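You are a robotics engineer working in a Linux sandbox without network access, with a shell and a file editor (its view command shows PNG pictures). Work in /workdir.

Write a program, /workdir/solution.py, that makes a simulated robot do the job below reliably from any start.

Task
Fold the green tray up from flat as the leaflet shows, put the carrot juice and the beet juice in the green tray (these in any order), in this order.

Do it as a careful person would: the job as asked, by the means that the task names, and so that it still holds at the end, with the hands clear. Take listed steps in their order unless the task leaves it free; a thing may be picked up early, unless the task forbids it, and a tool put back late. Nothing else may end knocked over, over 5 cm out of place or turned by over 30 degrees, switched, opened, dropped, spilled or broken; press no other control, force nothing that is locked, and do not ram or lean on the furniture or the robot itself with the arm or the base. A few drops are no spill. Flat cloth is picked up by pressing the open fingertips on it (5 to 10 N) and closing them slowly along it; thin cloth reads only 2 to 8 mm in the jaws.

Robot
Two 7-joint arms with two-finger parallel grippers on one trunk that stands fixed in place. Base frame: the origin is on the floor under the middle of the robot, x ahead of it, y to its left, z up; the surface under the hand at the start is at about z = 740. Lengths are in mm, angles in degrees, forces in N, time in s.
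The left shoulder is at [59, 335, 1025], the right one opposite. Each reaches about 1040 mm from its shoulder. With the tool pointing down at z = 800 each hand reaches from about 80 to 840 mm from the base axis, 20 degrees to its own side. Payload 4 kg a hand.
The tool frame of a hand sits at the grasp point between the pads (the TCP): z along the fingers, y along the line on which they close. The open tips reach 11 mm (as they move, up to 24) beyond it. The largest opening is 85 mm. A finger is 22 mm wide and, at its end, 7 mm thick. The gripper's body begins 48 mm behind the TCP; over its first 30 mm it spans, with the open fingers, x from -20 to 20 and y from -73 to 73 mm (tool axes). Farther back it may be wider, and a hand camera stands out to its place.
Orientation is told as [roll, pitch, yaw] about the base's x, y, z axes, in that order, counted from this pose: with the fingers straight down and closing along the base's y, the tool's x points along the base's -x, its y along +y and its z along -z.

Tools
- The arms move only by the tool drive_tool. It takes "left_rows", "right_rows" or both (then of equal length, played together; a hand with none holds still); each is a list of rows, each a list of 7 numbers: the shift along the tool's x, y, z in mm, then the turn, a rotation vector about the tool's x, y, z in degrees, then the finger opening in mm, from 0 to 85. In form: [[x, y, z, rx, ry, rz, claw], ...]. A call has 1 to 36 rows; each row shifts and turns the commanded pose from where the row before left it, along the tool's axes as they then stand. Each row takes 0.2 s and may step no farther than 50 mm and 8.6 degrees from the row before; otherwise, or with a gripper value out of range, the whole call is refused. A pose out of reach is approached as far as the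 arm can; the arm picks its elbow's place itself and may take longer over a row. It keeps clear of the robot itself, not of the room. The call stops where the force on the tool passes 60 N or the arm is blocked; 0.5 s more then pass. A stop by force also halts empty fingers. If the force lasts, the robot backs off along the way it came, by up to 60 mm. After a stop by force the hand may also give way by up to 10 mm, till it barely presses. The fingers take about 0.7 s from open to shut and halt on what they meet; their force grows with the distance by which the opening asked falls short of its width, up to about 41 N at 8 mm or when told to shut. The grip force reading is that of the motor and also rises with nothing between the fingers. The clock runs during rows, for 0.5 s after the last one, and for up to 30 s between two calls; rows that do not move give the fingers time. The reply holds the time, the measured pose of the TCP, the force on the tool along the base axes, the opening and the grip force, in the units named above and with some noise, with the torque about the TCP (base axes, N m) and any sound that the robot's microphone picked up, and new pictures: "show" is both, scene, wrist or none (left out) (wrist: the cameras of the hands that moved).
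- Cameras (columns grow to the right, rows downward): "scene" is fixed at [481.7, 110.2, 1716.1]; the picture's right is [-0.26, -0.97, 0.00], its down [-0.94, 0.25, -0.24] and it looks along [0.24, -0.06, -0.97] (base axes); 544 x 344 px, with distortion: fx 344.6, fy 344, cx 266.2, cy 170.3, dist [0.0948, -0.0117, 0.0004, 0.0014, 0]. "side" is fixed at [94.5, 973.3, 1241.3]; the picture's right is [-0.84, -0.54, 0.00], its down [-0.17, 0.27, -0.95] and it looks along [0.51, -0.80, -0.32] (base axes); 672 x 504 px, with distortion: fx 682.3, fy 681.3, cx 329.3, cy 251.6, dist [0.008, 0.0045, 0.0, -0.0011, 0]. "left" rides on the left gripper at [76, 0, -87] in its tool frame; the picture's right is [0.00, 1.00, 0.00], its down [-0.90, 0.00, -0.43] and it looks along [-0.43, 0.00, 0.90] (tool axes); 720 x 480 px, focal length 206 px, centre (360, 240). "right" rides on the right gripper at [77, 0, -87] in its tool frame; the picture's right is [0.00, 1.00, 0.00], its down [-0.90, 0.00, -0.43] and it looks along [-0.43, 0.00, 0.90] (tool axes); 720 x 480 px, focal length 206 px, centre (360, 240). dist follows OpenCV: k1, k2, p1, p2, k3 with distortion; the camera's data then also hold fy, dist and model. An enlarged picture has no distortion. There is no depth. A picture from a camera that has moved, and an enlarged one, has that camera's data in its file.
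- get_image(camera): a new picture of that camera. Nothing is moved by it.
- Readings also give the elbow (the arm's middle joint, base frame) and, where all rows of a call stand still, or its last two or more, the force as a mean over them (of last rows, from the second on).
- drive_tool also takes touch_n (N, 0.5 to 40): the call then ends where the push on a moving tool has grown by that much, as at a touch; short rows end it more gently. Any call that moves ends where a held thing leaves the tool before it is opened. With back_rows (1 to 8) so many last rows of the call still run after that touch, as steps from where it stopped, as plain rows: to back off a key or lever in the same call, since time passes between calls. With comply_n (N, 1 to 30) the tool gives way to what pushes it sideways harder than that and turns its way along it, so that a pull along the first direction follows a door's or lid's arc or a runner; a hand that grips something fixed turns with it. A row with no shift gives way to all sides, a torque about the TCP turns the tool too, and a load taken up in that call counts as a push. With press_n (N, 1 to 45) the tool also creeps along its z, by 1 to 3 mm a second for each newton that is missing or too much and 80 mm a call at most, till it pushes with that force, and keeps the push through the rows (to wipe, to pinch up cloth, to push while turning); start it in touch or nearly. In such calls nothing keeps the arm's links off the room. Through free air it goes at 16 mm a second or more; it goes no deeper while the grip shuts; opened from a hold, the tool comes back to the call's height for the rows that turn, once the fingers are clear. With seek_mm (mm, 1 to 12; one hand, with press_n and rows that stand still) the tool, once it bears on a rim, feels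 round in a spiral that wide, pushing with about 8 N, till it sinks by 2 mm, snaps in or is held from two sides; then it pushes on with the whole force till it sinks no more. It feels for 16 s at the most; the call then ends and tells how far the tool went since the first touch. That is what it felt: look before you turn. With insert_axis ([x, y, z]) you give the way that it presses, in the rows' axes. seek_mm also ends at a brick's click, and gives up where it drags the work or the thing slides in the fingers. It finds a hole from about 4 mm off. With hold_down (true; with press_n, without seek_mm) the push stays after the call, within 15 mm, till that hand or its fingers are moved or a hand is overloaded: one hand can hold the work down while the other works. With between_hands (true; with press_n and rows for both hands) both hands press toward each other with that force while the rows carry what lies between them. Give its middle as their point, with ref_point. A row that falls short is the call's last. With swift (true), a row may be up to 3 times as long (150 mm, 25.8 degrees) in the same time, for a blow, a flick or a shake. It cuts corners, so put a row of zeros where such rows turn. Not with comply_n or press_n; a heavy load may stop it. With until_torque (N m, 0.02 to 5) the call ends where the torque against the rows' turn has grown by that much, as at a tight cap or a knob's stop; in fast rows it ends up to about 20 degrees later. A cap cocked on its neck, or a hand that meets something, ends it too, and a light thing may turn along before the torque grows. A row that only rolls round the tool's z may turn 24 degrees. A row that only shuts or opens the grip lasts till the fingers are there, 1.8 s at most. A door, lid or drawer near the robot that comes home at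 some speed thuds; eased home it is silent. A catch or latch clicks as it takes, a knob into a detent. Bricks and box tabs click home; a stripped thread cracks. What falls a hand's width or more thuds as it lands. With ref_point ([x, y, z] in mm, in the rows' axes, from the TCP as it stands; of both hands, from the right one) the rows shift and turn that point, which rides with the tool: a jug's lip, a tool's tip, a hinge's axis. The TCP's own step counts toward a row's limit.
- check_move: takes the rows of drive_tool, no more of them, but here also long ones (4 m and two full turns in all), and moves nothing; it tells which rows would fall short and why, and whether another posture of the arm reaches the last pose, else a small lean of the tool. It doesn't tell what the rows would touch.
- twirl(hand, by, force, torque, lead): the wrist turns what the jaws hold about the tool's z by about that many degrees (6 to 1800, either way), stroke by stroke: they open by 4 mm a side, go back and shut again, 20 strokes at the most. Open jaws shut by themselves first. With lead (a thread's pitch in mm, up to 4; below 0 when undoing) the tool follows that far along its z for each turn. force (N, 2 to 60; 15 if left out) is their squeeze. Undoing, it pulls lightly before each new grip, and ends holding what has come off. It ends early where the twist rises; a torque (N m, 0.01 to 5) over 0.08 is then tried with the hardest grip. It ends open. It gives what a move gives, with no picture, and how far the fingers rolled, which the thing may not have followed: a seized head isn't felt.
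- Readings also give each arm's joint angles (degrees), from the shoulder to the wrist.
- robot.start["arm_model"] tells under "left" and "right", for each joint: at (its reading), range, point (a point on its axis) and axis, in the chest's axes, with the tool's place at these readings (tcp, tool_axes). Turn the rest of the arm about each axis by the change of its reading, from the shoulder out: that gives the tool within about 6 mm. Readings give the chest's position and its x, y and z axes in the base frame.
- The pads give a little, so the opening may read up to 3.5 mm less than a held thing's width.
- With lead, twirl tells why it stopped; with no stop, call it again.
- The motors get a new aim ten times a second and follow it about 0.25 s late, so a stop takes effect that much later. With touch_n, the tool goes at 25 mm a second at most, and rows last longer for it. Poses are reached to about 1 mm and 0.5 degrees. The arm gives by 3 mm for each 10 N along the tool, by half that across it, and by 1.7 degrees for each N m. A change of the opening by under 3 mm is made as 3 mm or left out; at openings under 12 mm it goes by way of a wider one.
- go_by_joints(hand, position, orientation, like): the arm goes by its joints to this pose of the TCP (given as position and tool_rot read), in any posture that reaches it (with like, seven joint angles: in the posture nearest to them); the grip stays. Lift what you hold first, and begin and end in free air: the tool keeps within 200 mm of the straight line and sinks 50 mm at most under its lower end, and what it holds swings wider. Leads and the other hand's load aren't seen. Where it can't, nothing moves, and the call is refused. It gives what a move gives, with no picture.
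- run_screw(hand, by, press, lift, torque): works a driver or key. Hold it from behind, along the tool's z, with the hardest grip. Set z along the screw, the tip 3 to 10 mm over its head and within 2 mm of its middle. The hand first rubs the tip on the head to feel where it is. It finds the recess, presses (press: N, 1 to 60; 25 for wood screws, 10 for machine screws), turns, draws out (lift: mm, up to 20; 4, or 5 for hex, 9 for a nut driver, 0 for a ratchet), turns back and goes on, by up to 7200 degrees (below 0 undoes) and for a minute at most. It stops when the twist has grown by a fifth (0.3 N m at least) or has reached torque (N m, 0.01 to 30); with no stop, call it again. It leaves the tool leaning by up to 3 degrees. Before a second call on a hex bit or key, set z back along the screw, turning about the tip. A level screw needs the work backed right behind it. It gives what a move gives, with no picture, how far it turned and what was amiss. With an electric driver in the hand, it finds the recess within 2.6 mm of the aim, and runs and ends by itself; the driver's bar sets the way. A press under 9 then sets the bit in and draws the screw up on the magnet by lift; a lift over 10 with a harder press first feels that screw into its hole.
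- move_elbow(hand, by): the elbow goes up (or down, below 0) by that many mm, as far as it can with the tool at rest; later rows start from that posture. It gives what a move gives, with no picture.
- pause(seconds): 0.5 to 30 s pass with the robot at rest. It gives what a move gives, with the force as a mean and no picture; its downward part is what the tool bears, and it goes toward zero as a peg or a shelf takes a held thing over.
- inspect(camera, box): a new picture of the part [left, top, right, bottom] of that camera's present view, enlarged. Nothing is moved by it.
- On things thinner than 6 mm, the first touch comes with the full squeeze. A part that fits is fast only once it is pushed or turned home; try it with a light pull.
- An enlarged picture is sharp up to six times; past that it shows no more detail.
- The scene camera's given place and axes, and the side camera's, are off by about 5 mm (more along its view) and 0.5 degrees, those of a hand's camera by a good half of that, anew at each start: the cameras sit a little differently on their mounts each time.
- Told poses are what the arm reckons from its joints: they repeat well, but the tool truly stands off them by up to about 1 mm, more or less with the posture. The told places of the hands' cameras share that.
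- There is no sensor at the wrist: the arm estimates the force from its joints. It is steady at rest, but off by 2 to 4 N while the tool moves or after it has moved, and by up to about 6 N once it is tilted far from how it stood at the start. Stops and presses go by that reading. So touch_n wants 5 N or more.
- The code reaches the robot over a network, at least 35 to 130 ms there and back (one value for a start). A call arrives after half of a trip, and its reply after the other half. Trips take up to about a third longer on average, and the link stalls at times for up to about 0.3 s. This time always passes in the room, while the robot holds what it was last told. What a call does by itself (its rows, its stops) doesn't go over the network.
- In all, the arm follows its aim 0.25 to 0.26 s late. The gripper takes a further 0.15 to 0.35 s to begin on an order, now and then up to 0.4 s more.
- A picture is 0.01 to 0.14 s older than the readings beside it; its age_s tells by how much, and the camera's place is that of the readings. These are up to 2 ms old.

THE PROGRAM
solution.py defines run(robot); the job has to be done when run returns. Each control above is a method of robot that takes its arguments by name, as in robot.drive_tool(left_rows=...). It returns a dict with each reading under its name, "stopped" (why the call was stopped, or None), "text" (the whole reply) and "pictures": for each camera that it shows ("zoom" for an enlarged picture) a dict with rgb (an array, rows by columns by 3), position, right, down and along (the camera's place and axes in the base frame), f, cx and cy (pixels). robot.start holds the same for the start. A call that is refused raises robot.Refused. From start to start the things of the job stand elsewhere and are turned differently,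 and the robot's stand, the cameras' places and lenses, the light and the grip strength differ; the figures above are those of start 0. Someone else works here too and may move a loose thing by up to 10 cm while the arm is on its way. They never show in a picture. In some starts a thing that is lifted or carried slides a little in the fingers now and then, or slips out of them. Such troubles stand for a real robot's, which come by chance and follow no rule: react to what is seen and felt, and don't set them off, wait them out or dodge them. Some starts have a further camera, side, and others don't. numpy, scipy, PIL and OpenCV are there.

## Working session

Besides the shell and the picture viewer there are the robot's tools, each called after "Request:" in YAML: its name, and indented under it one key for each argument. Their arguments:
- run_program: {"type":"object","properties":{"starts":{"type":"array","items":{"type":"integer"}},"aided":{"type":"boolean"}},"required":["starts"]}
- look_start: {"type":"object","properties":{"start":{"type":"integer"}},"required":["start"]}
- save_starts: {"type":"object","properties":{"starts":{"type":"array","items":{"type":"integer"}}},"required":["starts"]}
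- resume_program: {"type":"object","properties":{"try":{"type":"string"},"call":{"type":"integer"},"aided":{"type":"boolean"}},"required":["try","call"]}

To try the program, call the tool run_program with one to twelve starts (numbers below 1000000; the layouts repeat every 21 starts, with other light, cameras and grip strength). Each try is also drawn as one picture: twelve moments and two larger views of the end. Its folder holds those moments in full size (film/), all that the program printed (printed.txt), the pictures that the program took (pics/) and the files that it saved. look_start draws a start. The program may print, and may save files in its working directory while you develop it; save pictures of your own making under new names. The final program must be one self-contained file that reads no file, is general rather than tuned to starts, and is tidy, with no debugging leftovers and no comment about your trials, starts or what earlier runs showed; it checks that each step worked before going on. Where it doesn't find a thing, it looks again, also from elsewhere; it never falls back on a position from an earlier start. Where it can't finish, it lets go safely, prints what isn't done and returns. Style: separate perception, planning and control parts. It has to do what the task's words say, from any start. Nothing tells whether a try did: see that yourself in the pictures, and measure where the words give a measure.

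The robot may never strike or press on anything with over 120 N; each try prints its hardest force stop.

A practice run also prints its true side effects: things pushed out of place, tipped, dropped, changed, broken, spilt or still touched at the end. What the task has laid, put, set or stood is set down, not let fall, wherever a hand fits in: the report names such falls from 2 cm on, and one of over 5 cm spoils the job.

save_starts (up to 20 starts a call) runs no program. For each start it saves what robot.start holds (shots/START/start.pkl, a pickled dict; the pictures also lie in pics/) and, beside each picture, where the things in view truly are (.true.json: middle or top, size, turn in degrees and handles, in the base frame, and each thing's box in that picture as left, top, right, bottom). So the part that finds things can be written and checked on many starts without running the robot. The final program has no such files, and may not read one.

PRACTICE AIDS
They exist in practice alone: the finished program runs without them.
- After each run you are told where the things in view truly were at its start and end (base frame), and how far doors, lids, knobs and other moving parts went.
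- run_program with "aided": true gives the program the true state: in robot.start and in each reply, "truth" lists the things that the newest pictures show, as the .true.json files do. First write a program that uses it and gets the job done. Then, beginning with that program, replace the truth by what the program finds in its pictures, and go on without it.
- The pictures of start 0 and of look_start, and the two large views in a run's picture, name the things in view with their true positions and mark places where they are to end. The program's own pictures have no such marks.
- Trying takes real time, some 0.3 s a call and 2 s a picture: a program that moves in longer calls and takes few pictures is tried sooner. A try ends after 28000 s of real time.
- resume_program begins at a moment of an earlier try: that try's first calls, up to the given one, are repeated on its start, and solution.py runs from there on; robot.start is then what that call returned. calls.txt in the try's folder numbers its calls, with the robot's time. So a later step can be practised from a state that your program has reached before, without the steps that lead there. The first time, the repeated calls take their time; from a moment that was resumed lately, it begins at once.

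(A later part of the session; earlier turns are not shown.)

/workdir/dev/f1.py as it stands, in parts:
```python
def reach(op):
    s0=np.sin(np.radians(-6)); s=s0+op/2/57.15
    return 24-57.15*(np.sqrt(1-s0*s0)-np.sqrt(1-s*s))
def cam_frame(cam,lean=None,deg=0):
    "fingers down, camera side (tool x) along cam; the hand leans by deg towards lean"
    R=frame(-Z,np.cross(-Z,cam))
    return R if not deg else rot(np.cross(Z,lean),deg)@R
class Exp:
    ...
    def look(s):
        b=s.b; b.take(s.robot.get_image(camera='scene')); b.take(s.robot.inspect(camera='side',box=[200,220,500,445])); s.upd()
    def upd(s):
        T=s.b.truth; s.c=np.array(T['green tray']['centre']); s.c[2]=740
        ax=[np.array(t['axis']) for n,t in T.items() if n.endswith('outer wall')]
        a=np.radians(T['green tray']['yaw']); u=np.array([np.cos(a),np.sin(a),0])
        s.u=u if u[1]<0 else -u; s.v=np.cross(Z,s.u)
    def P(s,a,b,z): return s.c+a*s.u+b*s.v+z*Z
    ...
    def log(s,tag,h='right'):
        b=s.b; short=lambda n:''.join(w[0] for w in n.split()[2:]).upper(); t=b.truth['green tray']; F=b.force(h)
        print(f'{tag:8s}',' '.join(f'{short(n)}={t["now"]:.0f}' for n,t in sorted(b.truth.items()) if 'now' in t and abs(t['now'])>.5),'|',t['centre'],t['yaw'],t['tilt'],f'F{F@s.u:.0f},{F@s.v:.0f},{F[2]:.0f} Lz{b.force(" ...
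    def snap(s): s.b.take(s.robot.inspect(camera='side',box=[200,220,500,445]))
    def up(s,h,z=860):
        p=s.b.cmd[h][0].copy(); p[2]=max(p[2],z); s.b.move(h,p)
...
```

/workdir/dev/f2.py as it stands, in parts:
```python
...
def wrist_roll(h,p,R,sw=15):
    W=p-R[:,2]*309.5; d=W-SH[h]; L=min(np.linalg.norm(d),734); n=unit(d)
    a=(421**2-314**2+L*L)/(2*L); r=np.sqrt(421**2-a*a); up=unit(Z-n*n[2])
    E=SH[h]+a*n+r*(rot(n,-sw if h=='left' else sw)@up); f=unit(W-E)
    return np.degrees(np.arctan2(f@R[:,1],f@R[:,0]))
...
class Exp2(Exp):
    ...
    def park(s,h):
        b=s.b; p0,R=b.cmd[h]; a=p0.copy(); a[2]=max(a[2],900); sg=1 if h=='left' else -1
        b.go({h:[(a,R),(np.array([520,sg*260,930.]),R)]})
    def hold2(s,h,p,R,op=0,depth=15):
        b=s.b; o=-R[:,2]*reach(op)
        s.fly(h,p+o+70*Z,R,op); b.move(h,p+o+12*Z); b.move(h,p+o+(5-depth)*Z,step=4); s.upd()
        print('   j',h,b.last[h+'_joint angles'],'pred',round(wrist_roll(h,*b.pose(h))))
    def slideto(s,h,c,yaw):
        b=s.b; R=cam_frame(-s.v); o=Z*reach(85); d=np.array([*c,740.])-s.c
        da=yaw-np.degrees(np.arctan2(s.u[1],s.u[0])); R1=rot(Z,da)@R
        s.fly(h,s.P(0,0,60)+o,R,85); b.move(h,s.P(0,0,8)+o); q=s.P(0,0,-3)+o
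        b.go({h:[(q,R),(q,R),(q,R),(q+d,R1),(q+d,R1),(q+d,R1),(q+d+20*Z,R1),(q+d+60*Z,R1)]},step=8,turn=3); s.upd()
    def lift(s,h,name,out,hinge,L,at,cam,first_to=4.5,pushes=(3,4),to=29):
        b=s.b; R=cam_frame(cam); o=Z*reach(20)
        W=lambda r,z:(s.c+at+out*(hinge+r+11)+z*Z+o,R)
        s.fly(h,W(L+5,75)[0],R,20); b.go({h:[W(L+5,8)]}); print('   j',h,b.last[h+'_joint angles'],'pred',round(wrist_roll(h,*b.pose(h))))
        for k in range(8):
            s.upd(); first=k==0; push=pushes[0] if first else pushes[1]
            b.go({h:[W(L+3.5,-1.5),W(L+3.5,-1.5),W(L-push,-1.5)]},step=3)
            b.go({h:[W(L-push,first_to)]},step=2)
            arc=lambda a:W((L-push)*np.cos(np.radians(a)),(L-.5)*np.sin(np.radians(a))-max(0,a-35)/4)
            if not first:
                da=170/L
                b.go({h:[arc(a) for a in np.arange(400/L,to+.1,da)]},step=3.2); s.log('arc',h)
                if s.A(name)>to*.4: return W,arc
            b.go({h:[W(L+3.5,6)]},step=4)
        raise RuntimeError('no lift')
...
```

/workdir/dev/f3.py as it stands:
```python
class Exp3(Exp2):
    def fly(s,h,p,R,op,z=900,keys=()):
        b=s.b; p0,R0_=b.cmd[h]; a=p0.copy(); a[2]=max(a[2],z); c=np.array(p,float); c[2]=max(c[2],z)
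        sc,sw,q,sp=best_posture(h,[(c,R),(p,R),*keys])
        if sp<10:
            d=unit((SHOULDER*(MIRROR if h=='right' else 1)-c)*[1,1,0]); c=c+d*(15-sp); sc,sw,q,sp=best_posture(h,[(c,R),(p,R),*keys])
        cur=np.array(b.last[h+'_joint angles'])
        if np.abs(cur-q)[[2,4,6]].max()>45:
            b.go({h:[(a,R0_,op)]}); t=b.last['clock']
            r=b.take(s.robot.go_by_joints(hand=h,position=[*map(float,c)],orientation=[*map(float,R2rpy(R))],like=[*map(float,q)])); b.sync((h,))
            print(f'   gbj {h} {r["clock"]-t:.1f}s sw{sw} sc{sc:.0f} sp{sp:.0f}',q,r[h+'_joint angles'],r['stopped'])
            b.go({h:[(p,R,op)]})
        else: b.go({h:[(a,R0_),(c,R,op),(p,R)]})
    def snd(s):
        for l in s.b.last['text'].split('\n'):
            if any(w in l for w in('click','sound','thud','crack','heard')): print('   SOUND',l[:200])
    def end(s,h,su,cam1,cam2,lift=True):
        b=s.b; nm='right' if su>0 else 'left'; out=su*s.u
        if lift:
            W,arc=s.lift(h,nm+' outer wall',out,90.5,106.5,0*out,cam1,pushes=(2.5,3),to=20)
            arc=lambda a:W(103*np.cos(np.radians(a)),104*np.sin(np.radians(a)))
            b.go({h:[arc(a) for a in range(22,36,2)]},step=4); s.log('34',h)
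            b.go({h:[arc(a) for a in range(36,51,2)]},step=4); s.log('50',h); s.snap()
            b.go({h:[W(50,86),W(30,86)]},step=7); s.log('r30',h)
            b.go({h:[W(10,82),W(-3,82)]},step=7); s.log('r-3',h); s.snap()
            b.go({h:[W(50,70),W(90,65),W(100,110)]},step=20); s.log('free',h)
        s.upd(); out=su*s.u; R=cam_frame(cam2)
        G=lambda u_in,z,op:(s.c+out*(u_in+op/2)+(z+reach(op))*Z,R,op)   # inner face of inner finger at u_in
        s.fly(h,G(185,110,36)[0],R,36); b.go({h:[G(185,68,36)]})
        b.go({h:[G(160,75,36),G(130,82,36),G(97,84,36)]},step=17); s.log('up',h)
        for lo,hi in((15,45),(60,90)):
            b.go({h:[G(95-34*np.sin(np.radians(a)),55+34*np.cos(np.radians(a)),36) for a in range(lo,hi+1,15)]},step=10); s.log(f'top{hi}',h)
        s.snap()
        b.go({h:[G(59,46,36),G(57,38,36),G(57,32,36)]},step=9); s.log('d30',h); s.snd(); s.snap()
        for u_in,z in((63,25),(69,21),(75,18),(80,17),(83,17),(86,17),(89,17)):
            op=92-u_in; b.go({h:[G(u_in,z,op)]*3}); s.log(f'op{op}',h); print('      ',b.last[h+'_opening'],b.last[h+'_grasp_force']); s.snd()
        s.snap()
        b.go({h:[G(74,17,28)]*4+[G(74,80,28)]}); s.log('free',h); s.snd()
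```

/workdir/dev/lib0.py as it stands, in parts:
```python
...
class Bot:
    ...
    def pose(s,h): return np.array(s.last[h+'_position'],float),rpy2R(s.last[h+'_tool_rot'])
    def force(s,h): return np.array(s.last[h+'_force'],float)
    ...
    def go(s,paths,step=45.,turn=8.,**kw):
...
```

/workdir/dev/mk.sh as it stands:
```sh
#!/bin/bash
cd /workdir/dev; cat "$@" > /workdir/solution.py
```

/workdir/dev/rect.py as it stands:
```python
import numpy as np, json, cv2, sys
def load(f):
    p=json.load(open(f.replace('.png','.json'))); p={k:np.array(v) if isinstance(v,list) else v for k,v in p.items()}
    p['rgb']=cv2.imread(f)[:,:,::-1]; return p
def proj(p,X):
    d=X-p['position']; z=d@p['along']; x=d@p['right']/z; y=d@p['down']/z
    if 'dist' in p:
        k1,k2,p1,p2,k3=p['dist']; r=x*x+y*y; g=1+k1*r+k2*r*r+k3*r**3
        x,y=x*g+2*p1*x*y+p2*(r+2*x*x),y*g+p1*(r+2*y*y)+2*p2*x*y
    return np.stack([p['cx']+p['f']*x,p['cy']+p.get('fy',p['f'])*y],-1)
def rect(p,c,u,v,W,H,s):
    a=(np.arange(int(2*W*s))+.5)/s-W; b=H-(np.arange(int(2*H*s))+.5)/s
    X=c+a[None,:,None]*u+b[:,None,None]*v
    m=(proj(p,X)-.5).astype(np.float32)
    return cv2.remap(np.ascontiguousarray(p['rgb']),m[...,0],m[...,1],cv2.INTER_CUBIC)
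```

View /workdir/m.png

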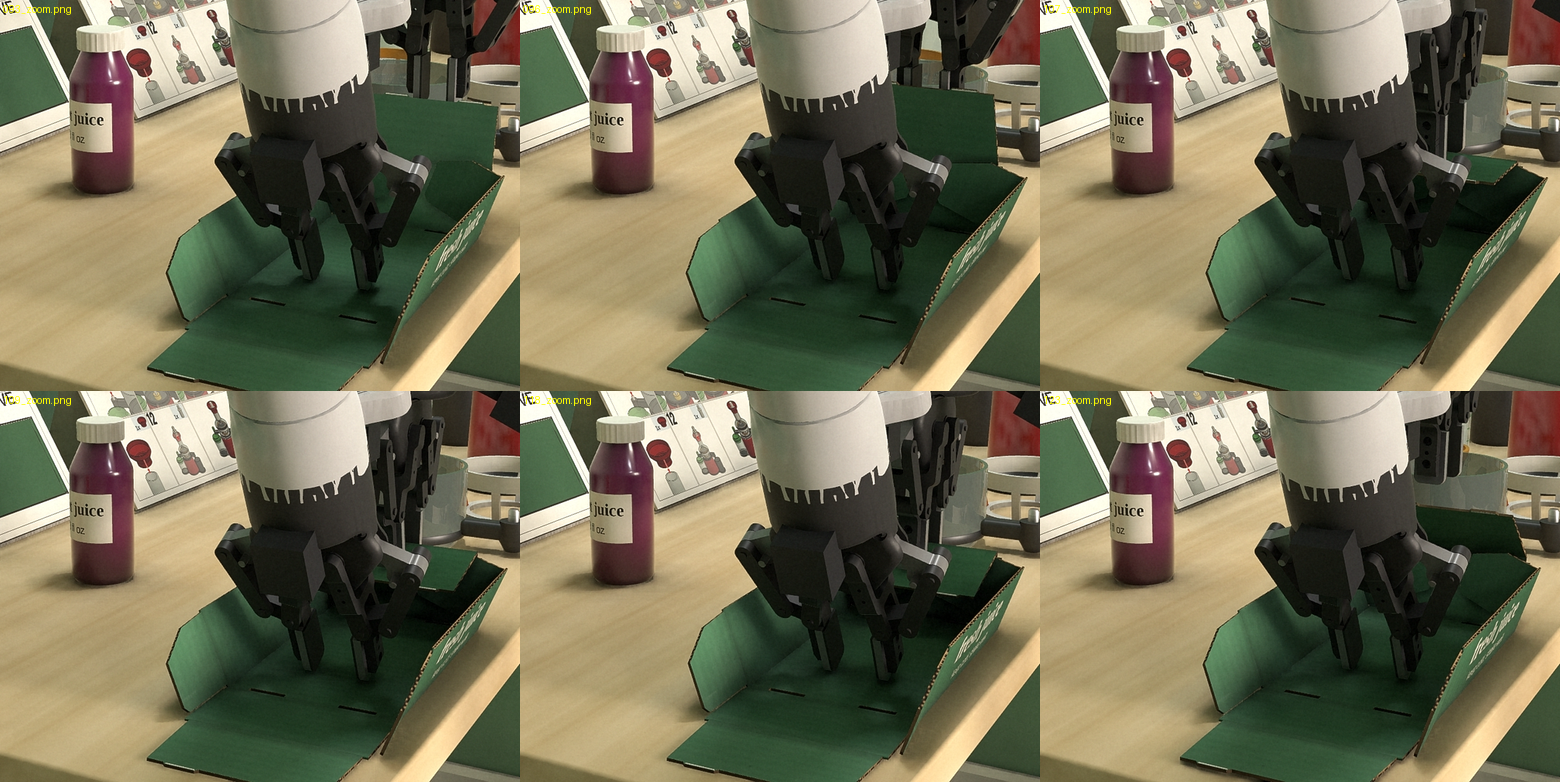

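```bash
cd /workdir; cat >> dev/f3.py <<'E'
    def wall3(s,h,name,sg,cam,at,deep=-5):
        b=s.b; W,arc=s.lift(h,name,sg*s.v,55.7,51.5,at*s.u,cam)
        over=lambda a:W(41*np.cos(np.radians(a)),41*np.sin(np.radians(a))+1-np.cos(np.radians(a)))
        b.go({h:[arc(a) for a in range(35,91,5)]+[over(a) for a in range(100,171,10)]},step=8); s.log('170',h)
        for z in (2,deep):
            b.go({h:[W(-42,z)]},step=4); s.log(f'z{z}',h)
        b.go({h:[over(a) for a in range(170,99,-10)]+[W(10,38),W(20,45),W(25,75)]},step=12); s.log('free',h)
    def ear3(s,h,su,sv,R,top=150,z=12,rad=33,a0=-55):
        b=s.b; o=Z*reach(0); s.upd()
        H=s.P(su*88.3,sv*(55.7+1),0); e0=su*s.u; e1=-sv*s.v
        def W(a,zz=z,gap=0):
            d=e0*np.cos(np.radians(a))+e1*np.sin(np.radians(a)); n=-e0*np.sin(np.radians(a))+e1*np.cos(np.radians(a))
            sup=11*abs(n@R[:,0])+7*abs(n@R[:,1])
            return (H+d*rad-n*(sup+1+gap)+zz*Z+o,R)
        s.fly(h,W(a0,65,8)[0],R,0,z=840); b.go({h:[W(a0,z,8)]})
        for lo,hi in ((a0,0),(0,60),(60,110),(110,top)):
            b.go({h:[W(a) for a in np.linspace(lo,hi,5)]},step=10); s.log(f'ear{hi}',h)
        b.go({h:[W(a) for a in np.linspace(top,60,6)]+[W(55,65)]},step=15); s.log('earfree',h)
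E
python - <<'E'
s=open('/workdir/dev/f3.py').read()
s=s.replace("""        b.go({h:[G(59,46,36),G(57,38,36),G(57,32,36)]},step=9); s.log('d30',h); s.snd(); s.snap()
        for u_in,z in((63,25),""","""        for u_in,z in((59,46),(57,38),(57,32),(63,25),""")
s=s.replace("""op=92-u_in; b.go({h:[G(u_in,z,op)]*3}); s.log(f'op{op}',h); print('      ',b.last[h+'_opening'],b.last[h+'_grasp_force']); s.snd()""","""op=min(36,93-u_in); b.go({h:[G(u_in,z,op)]*3}); s.log(f'{z} {b.last[h+"_opening"]} {b.last[h+"_grasp_force"]}',h); s.snd()
            if b.force(h)[2]>22: break""")
s=s.replace("b.go({h:[G(74,17,28)]*4+[G(74,80,28)]})","b.go({h:[G(u_in-10,z,op+14)]*4+[G(u_in-10,80,op+14)]})")
s=s.replace("; s.log('34',h)","").replace("; s.log('50',h); s.snap()","").replace("; s.log('r30',h)","")
open('/workdir/dev/f3.py','w').write(s)
s=open('/workdir/dev/f1.py').read()
s=s.replace("""if 'now' in t and abs(t['now'])>.5),'|',t['centre'],t['yaw'],t['tilt'],f'F{F@s.u:.0f},{F@s.v:.0f},{F[2]:.0f} Lz{b.force("left")[2]:.0f} Rz{b.force("right")[2]:.0f}')""","""if 'now' in t and abs(t['now'])>.5 and s.changed(n,t)),'|',*([*t['centre'][:2],t['yaw'],t['tilt']] if s.moved(t) else []),f'F{F@s.u:.0f},{F@s.v:.0f},{F[2]:.0f} H{b.force("left" if h=="right" else "right")[2]:.0f}')
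    seen={}
    def changed(s,n,t):
        c=abs(s.seen.get(n,0)-t['now'])>.7
        if c: s.seen[n]=t['now']
        return c
    def moved(s,t):
        k=(*t['centre'],t['yaw'],t['tilt']); c=s.seen.get('pose')!=k; s.seen['pose']=k; return c""")
open('/workdir/dev/f1.py','w').write(s)
s=open('/workdir/dev/f2.py').read()
import re
s=s.replace("""; print('   j',h,b.last[h+'_joint angles'],'pred',round(wrist_roll(h,*b.pose(h))))""","").replace("""        print('   j',h,b.last[h+'_joint angles'],'pred',round(wrist_roll(h,*b.pose(h))))\n""","")
open('/workdir/dev/f2.py','w').write(s)
s=open('/workdir/dev/f3.py').read()
s=s.replace("""            print(f'   gbj {h} {r["clock"]-t:.1f}s sw{sw} sc{sc:.0f} sp{sp:.0f}',q,r[h+'_joint angles'],r['stopped'])\n""","")
open('/workdir/dev/f3.py','w').write(s)
E
cat > dev/s2.py <<'E'
def run(robot):
    e=Exp3(robot); b=e.b
    e.slideto('left',(545,30),-90); e.log('slid')
    RL=cam_frame(-e.v,-e.u,35)
    e.hold2('left',e.P(-28,22,0),RL); e.log('hold')
    e.wall3('right','front wall',-1,-e.v,20,-5)
    e.park('right'); e.upd()
    e.hold2('left',e.P(-28,-20,0),RL); e.log('hold')
    e.wall3('right','back wall',1,-e.v,20,-10)
    e.park('right'); e.look()
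    e.hold2('left',e.P(-35,0,0),cam_frame(e.u,-e.u,25),op=30,depth=12); e.log('hold'); e.snap()
    R=cam_frame(-e.v)
    e.ear3('right',1,-1,R); e.ear3('right',1,1,R); e.up('right'); e.look(); e.log('ears')
    e.end('right',1,-e.u,-e.v); e.park('right'); e.look(); e.log('end')
E
dev/mk.sh lib0.py f1.py kin.py f2.py f3.py s2.py
```

```text
(no output)
```

Request:
run_program:
  starts: [8]
  aided: true

```text
start 8: the program ran to its end; ended at 174 s after 101 calls; force stops 0; side effects: gift is still touched; picture: runs/022_start8/film.png
truly, at the start (base frame, mm): green tray middle [658.0, 7.0, 741.0], turned -85.0 degrees; carrot juice middle [866.0, 142.0, 806.0], turned 97.0 degrees; green tray inside top [662.0, 7.0, 742.0], turned -85.0 degrees; beet juice middle [817.0, -51.0, 806.0], turned 156.0 degrees; juicing bowl middle [640.0, -279.0, 776.0], turned 0.0 degrees; green tray right front ear middle [588.0, -113.0, 741.0], turned to -0.0 degrees (shut 90.0, open 0.0); green tray right inner wall middle [673.0, -166.0, 741.0], turned to -0.0 degrees (shut 90.0, open 0.0); green tray right wall top middle [671.0, -138.0, 741.0], turned to -0.0 degrees (shut 90.0, open 0.0); wiper cage middle [575.0, -413.0, 765.0], turned -90.0 degrees; green tray right outer wall middle [668.0, -110.0, 741.0], turned to 0.0 degrees (shut 90.0, open 0.0); green tray left inner wall middle [643.0, 179.0, 741.0], turned to -0.0 degrees (shut 90.0, open 0.0); green tray left front ear middle [568.0, 112.0, 741.0], turned to -0.0 degrees (shut 90.0, open 0.0); green tray front wall middle [576.0, 0.0, 741.0], turned to -0.0 degrees (shut 90.0, open 0.0); green tray left wall top middle [646.0, 151.0, 741.0], turned to -0.0 degrees (shut 90.0,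 open 0.0); green tray left outer wall middle [648.0, 123.0, 741.0], turned to 0.0 degrees (shut 90.0, open 0.0); cone strainer middle [706.0, -412.0, 768.0], turned -90.0 degrees
truly, at the end (base frame, mm): green tray middle [566.0, 17.0, 741.0], turned -88.0 degrees; carrot juice middle [866.0, 142.0, 806.0], turned 97.0 degrees; green tray inside top [570.0, 18.0, 742.0], turned -88.0 degrees; beet juice middle [817.0, -51.0, 806.0], turned 156.0 degrees; green tray back wall middle [624.0, 19.0, 767.0], turned to 85.4 degrees (shut 90.0, open 0.0); green tray left outer wall middle [562.0, 134.0, 741.0], turned to 0.3 degrees (shut 90.0, open 0.0); green tray front wall middle [508.0, 16.0, 767.0], turned to 85.4 degrees (shut 90.0, open 0.0); green tray left back ear middle [636.0, 127.0, 764.0], turned to -39.0 degrees (shut 90.0, open 0.0); green tray left front ear middle [489.0, 123.0, 764.0], turned to -39.8 degrees (shut 90.0, open 0.0); green tray left wall top middle [562.0, 163.0, 741.0], turned to -0.0 degrees (shut 90.0, open 0.0); green tray left inner wall middle [561.0, 191.0, 741.0], turned to -0.0 degrees (shut 90.0, open 0.0); green tray right inner wall middle [568.0, -68.0, 768.0], turned to 93.0 degrees (shut 90.0, open 0.0); green tray right outer wall middle [568.0, -74.0, 767.0], turned to 89.4 degrees (shut 90.0, open 0.0); green tray right wall top middle [568.0, -71.0, 793.0], turned to 86.2 degrees (shut 90.0, open 0.0); green tray right back ear middle [602.0, -70.0, 767.0], turned to 89.4 degrees (shut 90.0, open 0.0); green tray right front ear middle [535.0, -72.0, 767.0], turned to 89.4 degrees (shut 90.0, open 0.0)
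truly, parts that move: green tray right front ear turns from 90 (shut) to 0 (open) degrees: -0 at the start, -79.9 to 151.8 on the way, 89.4 at the end; green tray right inner wall turns from 90 (shut) to 0 (open) degrees: -0 at the start, -0 to 97.3 on the way, 93 at the end; green tray right wall top turns from 90 (shut) to 0 (open) degrees: -0 at the start, -0 to 97.6 on the way, 86.2 at the end; green tray right outer wall turns from 90 (shut) to 0 (open) degrees: 0 at the start, -0.6 to 90.4 on the way, 89.4 at the end; green tray left inner wall turns from 90 (shut) to 0 (open) degrees: -0 at the start, -0 to -0 on the way, -0 at the end; green tray left front ear turns from 90 (shut) to 0 (open) degrees: -0 at the start, -79.9 to -0 on the way, -39.8 at the end; green tray front wall turns from 90 (shut) to 0 (open) degrees: -0 at the start, -0 to 165.7 on the way, 85.4 at the end; green tray left wall top turns from 90 (shut) to 0 (open) degrees: -0 at the start, -0 to -0 on the way, -0 at the end
slid      | 563.0 21.0 -87.0 0 F0,-1,1 H-1
hold      | F-0,-0,1 H22
arc      FW=27 | 566.0 21.0 -87.0 0 F-0,-4,-2 H21
170      FW=153 LFE=-31 RFE=-31 | F4,-12,18 H20
z2       FW=164 LFE=-75 RFE=-75 | F4,-12,19 H20
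z-5      FW=166 LFE=-80 RFE=-80 | F6,-15,30 H20
  STOPPED stopped in row 7 (right hand): the held thing left the tool; the commanded pose is now the measured one
free     FW=126 LFE=-40 RFE=-40 | F-1,0,-0 H3
hold     FW=90 | 567.0 20.0 -87.0 0 F-1,0,0 H27
arc      BW=28 | F-2,5,-1 H29
170      BW=150 LBE=-23 RBE=-23 | F-0,1,18 H28
z2       BW=163 LBE=-72 RBE=-72 | F1,-1,17 H28
z-10     BW=165 LBE=-79 RBE=-79 | F4,-7,32 H28
  STOPPED stopped in row 6 (right hand): the held thing left the tool; the commanded pose is now the measured one
free     BW=135 LBE=-39 RBE=-39 | F-2,-1,-0 H4
hold     BW=90 | 566.0 19.0 -87.0 0 F-2,-1,1 H20
ear0     RFE=-1 | F-2,-1,-0 H20
ear60    FW=92 RFE=55 | 568.0 19.0 -87.0 0 F2,-4,0 H19
ear110   FW=91 RFE=121 | 568.0 20.0 -86.0 0 F0,-2,1 H19
ear150   FW=86 RFE=152 | F-1,-0,0 H19
earfree  FW=82 RFE=78 | F-2,0,-1 H19
ear0     RBE=-1 | F-2,2,2 H18
ear60    BW=93 RBE=45 | 566.0 20.0 -88.0 0 F5,7,1 H19
ear110   BW=92 RBE=125 RWT=1 | 565.0 22.0 -88.0 0 F0,-1,1 H19
ear150   BW=84 RBE=155 | 565.0 21.0 -88.0 0 F-3,-1,1 H19
earfree  RBE=82 | F-1,1,0 H19
ears      | F-2,-0,0 H19
arc      RIW=10 ROW=12 RWT=10 | F0,-1,-0 H19
r-3      RBE=89 RFE=89 RIW=5 ROW=89 RWT=6 | F0,-0,1 H19
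free     RBE=82 RFE=78 RIW=1 ROW=42 RWT=1 | F-1,-1,-1 H19
up       RBE=84 RFE=83 RIW=26 ROW=58 RWT=44 | F0,-1,2 H19
top45    RBE=89 RFE=89 RIW=20 ROW=86 RWT=36 | F-2,-0,2 H19
top90    RBE=90 RFE=90 RIW=28 ROW=90 RWT=64 | F-2,1,3 H19
46 32.8 0.2 FW=83 RIW=30 RWT=78 | F-1,1,2 H19
38 36.0 0.6 RIW=31 RWT=87 | F-2,-0,2 H19
32 36.0 0.2 BW=84 FW=84 RIW=35 RWT=92 | F-2,-0,2 H19
25 30.1 0.8 RIW=46 RWT=94 | F-3,1,2 H19
21 24.5 0.3 FW=85 RIW=56 RWT=96 | F-3,0,1 H19
18 18.7 1.1 BW=85 RIW=66 ROW=89 RWT=98 | F-3,0,3 H19
17 15.1 12.4 RIW=73 RWT=93 | 565.0 20.0 -89.0 0 F-5,0,4 H19
  STOPPED stopped in row 3 (right hand): the held thing left the tool; the commanded pose is now the measured one
17 8.8 0.1 RIW=97 RWT=82 | F-1,0,1 H2
17 7.9 0.4 RIW=96 RWT=84 | 566.0 20.0 -88.0 0 F-2,-1,0 H2
17 6.5 12.1 RIW=94 RWT=86 | 566.0 17.0 -88.0 0 F-3,0,0 H2
free     RIW=93 | F-2,-0,1 H2
end       | F-2,0,1 H3
```

```bash
cd /workdir; cat > dev/col.py <<'E'
import sys; sys.path.insert(0,'dev')
from rect import *
import pickle
np.set_printoptions(precision=2,suppress=True,linewidth=200)
def samp(p,X):
    m=proj(p,np.array(X,float)).round().astype(int); H,W=p['rgb'].shape[:2]; m=m[(m[:,0]>=0)&(m[:,0]<W)&(m[:,1]>=0)&(m[:,1]<H)]
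    if not len(m): return '   -    -   - '
    c=np.median(p['rgb'][m[:,1],m[:,0]],0)+5.; return f'{np.log(c[1]/c[0]):5.2f}{np.log(c[1]/c[2]):5.2f} {c[1]:3.0f}'
print('n cam  tray | wood | floor | carrot | beet | cap')
for n in range(0,21):
    s=pickle.load(open(f'shots/{n}/start.pkl','rb'))
    T={t['name']:t for t in json.load(open(f'shots/{n}/pics/000_scene.true.json'))['things']}
    for cam in ('scene',):
        p=s['pictures'][cam]; c=np.array(T['green tray']['centre']); g=np.array([[i,j,0] for i in(-30,0,30) for j in(-30,0,30)])
        ring=[c+170*np.array([np.cos(a),np.sin(a),0]) for a in np.linspace(-1.2,.6,15)]
        def sh(k):
            b=np.array(T[k]['centre']); d=p['position']-b; d[2]=0; d/=np.linalg.norm(d); return [b+d*24+[0,0,z] for z in(26,30,34,-48,-44)]
        print(f'{n:2d}',samp(p,c+g),'|',samp(p,ring),'|',samp(p,np.array([350,450,740])+g if n in(2,4,7,12,16,17) else np.array([420,50,740])+g),'|',samp(p,sh('carrot juice')),'|',samp(p,sh('beet juice')),'|',samp(p,np.array(T['beet juice']['centre'])+[0,0,66]+g/8))
E
python dev/col.py; python - <<'E'
import pickle,numpy as np,cv2
ims=[]
for n,h in((3,'left'),(9,'left'),(14,'left'),(10,'right'),(17,'left'),(4,'left')):
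    s=pickle.load(open(f'/workdir/shots/{n}/start.pkl','rb')); ims.append(cv2.resize(s['pictures'][h]['rgb'][:,:,::-1],(510,340),interpolation=cv2.INTER_AREA))
cv2.imwrite('/workdir/m.png',np.vstack([np.hstack(ims[:3]),np.hstack(ims[3:])]))
E
```

```text
n cam  tray | wood | floor | carrot | beet | cap
 0  0.41 0.32 128 | -0.14 0.28 185 | -0.03 0.10 172 | -0.63 1.15 111 | -0.65-0.29  53 |  0.00 0.06 255
 1  0.40 0.40  79 | -0.20 0.35 114 | -0.07 0.19 123 | -0.69 1.11 103 | -0.62-0.14  62 | -0.01 0.14 148
 2  0.43 0.32 120 | -0.11 0.28 178 |    -    -   -  | -0.64 0.93 104 | -0.65-0.26  55 |  0.01 0.08 228
 3  0.36 0.41 126 | -0.17 0.32 211 | -0.12 0.21 137 | -0.48 0.62 140 | -0.63-0.07  80 | -0.03 0.10 252
 4  0.38 0.40 104 | -0.16 0.38 169 |  0.15 0.29 153 | -0.67 1.34 130 | -1.01-0.55  52 | -0.02 0.14 233
 5  0.40 0.33 113 | -0.16 0.28 163 | -0.09 0.18 117 | -0.68 1.19 105 | -0.38-0.02  83 | -0.04 0.09 219
 6  0.36 0.40 109 | -0.19 0.36 163 | -0.11 0.23 109 | -0.11 0.15 223 | -0.36 0.19 106 | -0.05 0.16 208
 7  0.37 0.35 124 | -0.16 0.29 200 |  0.12 0.24 114 | -0.70 1.00  95 | -0.55-0.04  78 | -0.05 0.11 234
 8  0.37 0.32 110 | -0.17 0.30 171 | -0.12 0.18 122 | -0.56 0.64 134 | -0.37 0.08 104 | -0.04 0.09 221
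 9  0.38 0.36 136 | -0.18 0.32 207 | -0.10 0.17 149 | -0.61 0.86 140 | -0.63-0.17  71 | -0.04 0.12 241
10  0.41 0.38 141 | -0.13 0.34 206 | -0.06 0.24 148 | -0.52 0.71 134 | -0.64-0.18  80 | -0.00 0.09 257
11  0.40 0.34  94 | -0.21 0.32 135 | -0.09 0.17 119 | -0.44 0.33 113 | -0.45 0.02  83 | -0.02 0.11 187
12  0.36 0.41  99 | -0.14 0.39 149 | -0.09 0.17 132 | -0.76 1.11  91 | -0.49-0.06  78 | -0.04 0.16 195
13  0.43 0.33 118 | -0.22 0.32 162 | -0.08 0.12 173 | -0.66 1.42 124 | -0.84-0.45  57 |  0.00 0.09 226
14  0.24 0.44 121 | -0.29 0.39 142 | -0.13 0.18  96 | -0.70 0.69 126 | -0.33 0.39 132 | -0.15 0.18 211
15  0.40 0.40 115 | -0.15 0.34 181 | -0.09 0.21 161 | -0.71 1.55 118 | -0.91-0.44  51 |  0.00 0.17 215
16  0.45 0.30 103 | -0.13 0.26 156 |  0.02 0.15 120 | -0.63 1.28 129 | -0.87-0.56  53 |  0.03 0.07 202
17  0.44 0.32 116 | -0.13 0.29 180 | -0.10 0.18 170 | -0.65 1.03 109 | -0.13 0.24 142 |  0.02 0.09 232
18  0.35 0.48 102 | -0.20 0.45 161 | -0.11 0.28 111 | -0.73 1.53  97 | -0.83-0.30  43 | -0.09 0.23 211
19  0.37 0.37 150 | -0.13 0.29 225 | -0.07 0.17 155 | -0.62 1.02 125 | -0.59-0.10  75 | -0.00 0.01 258
20  0.46 0.33  90 | -0.10 0.34 128 | -0.01 0.17 100 | -0.65 1.45 107 | -0.86-0.57  43 |  0.05 0.11 176
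```

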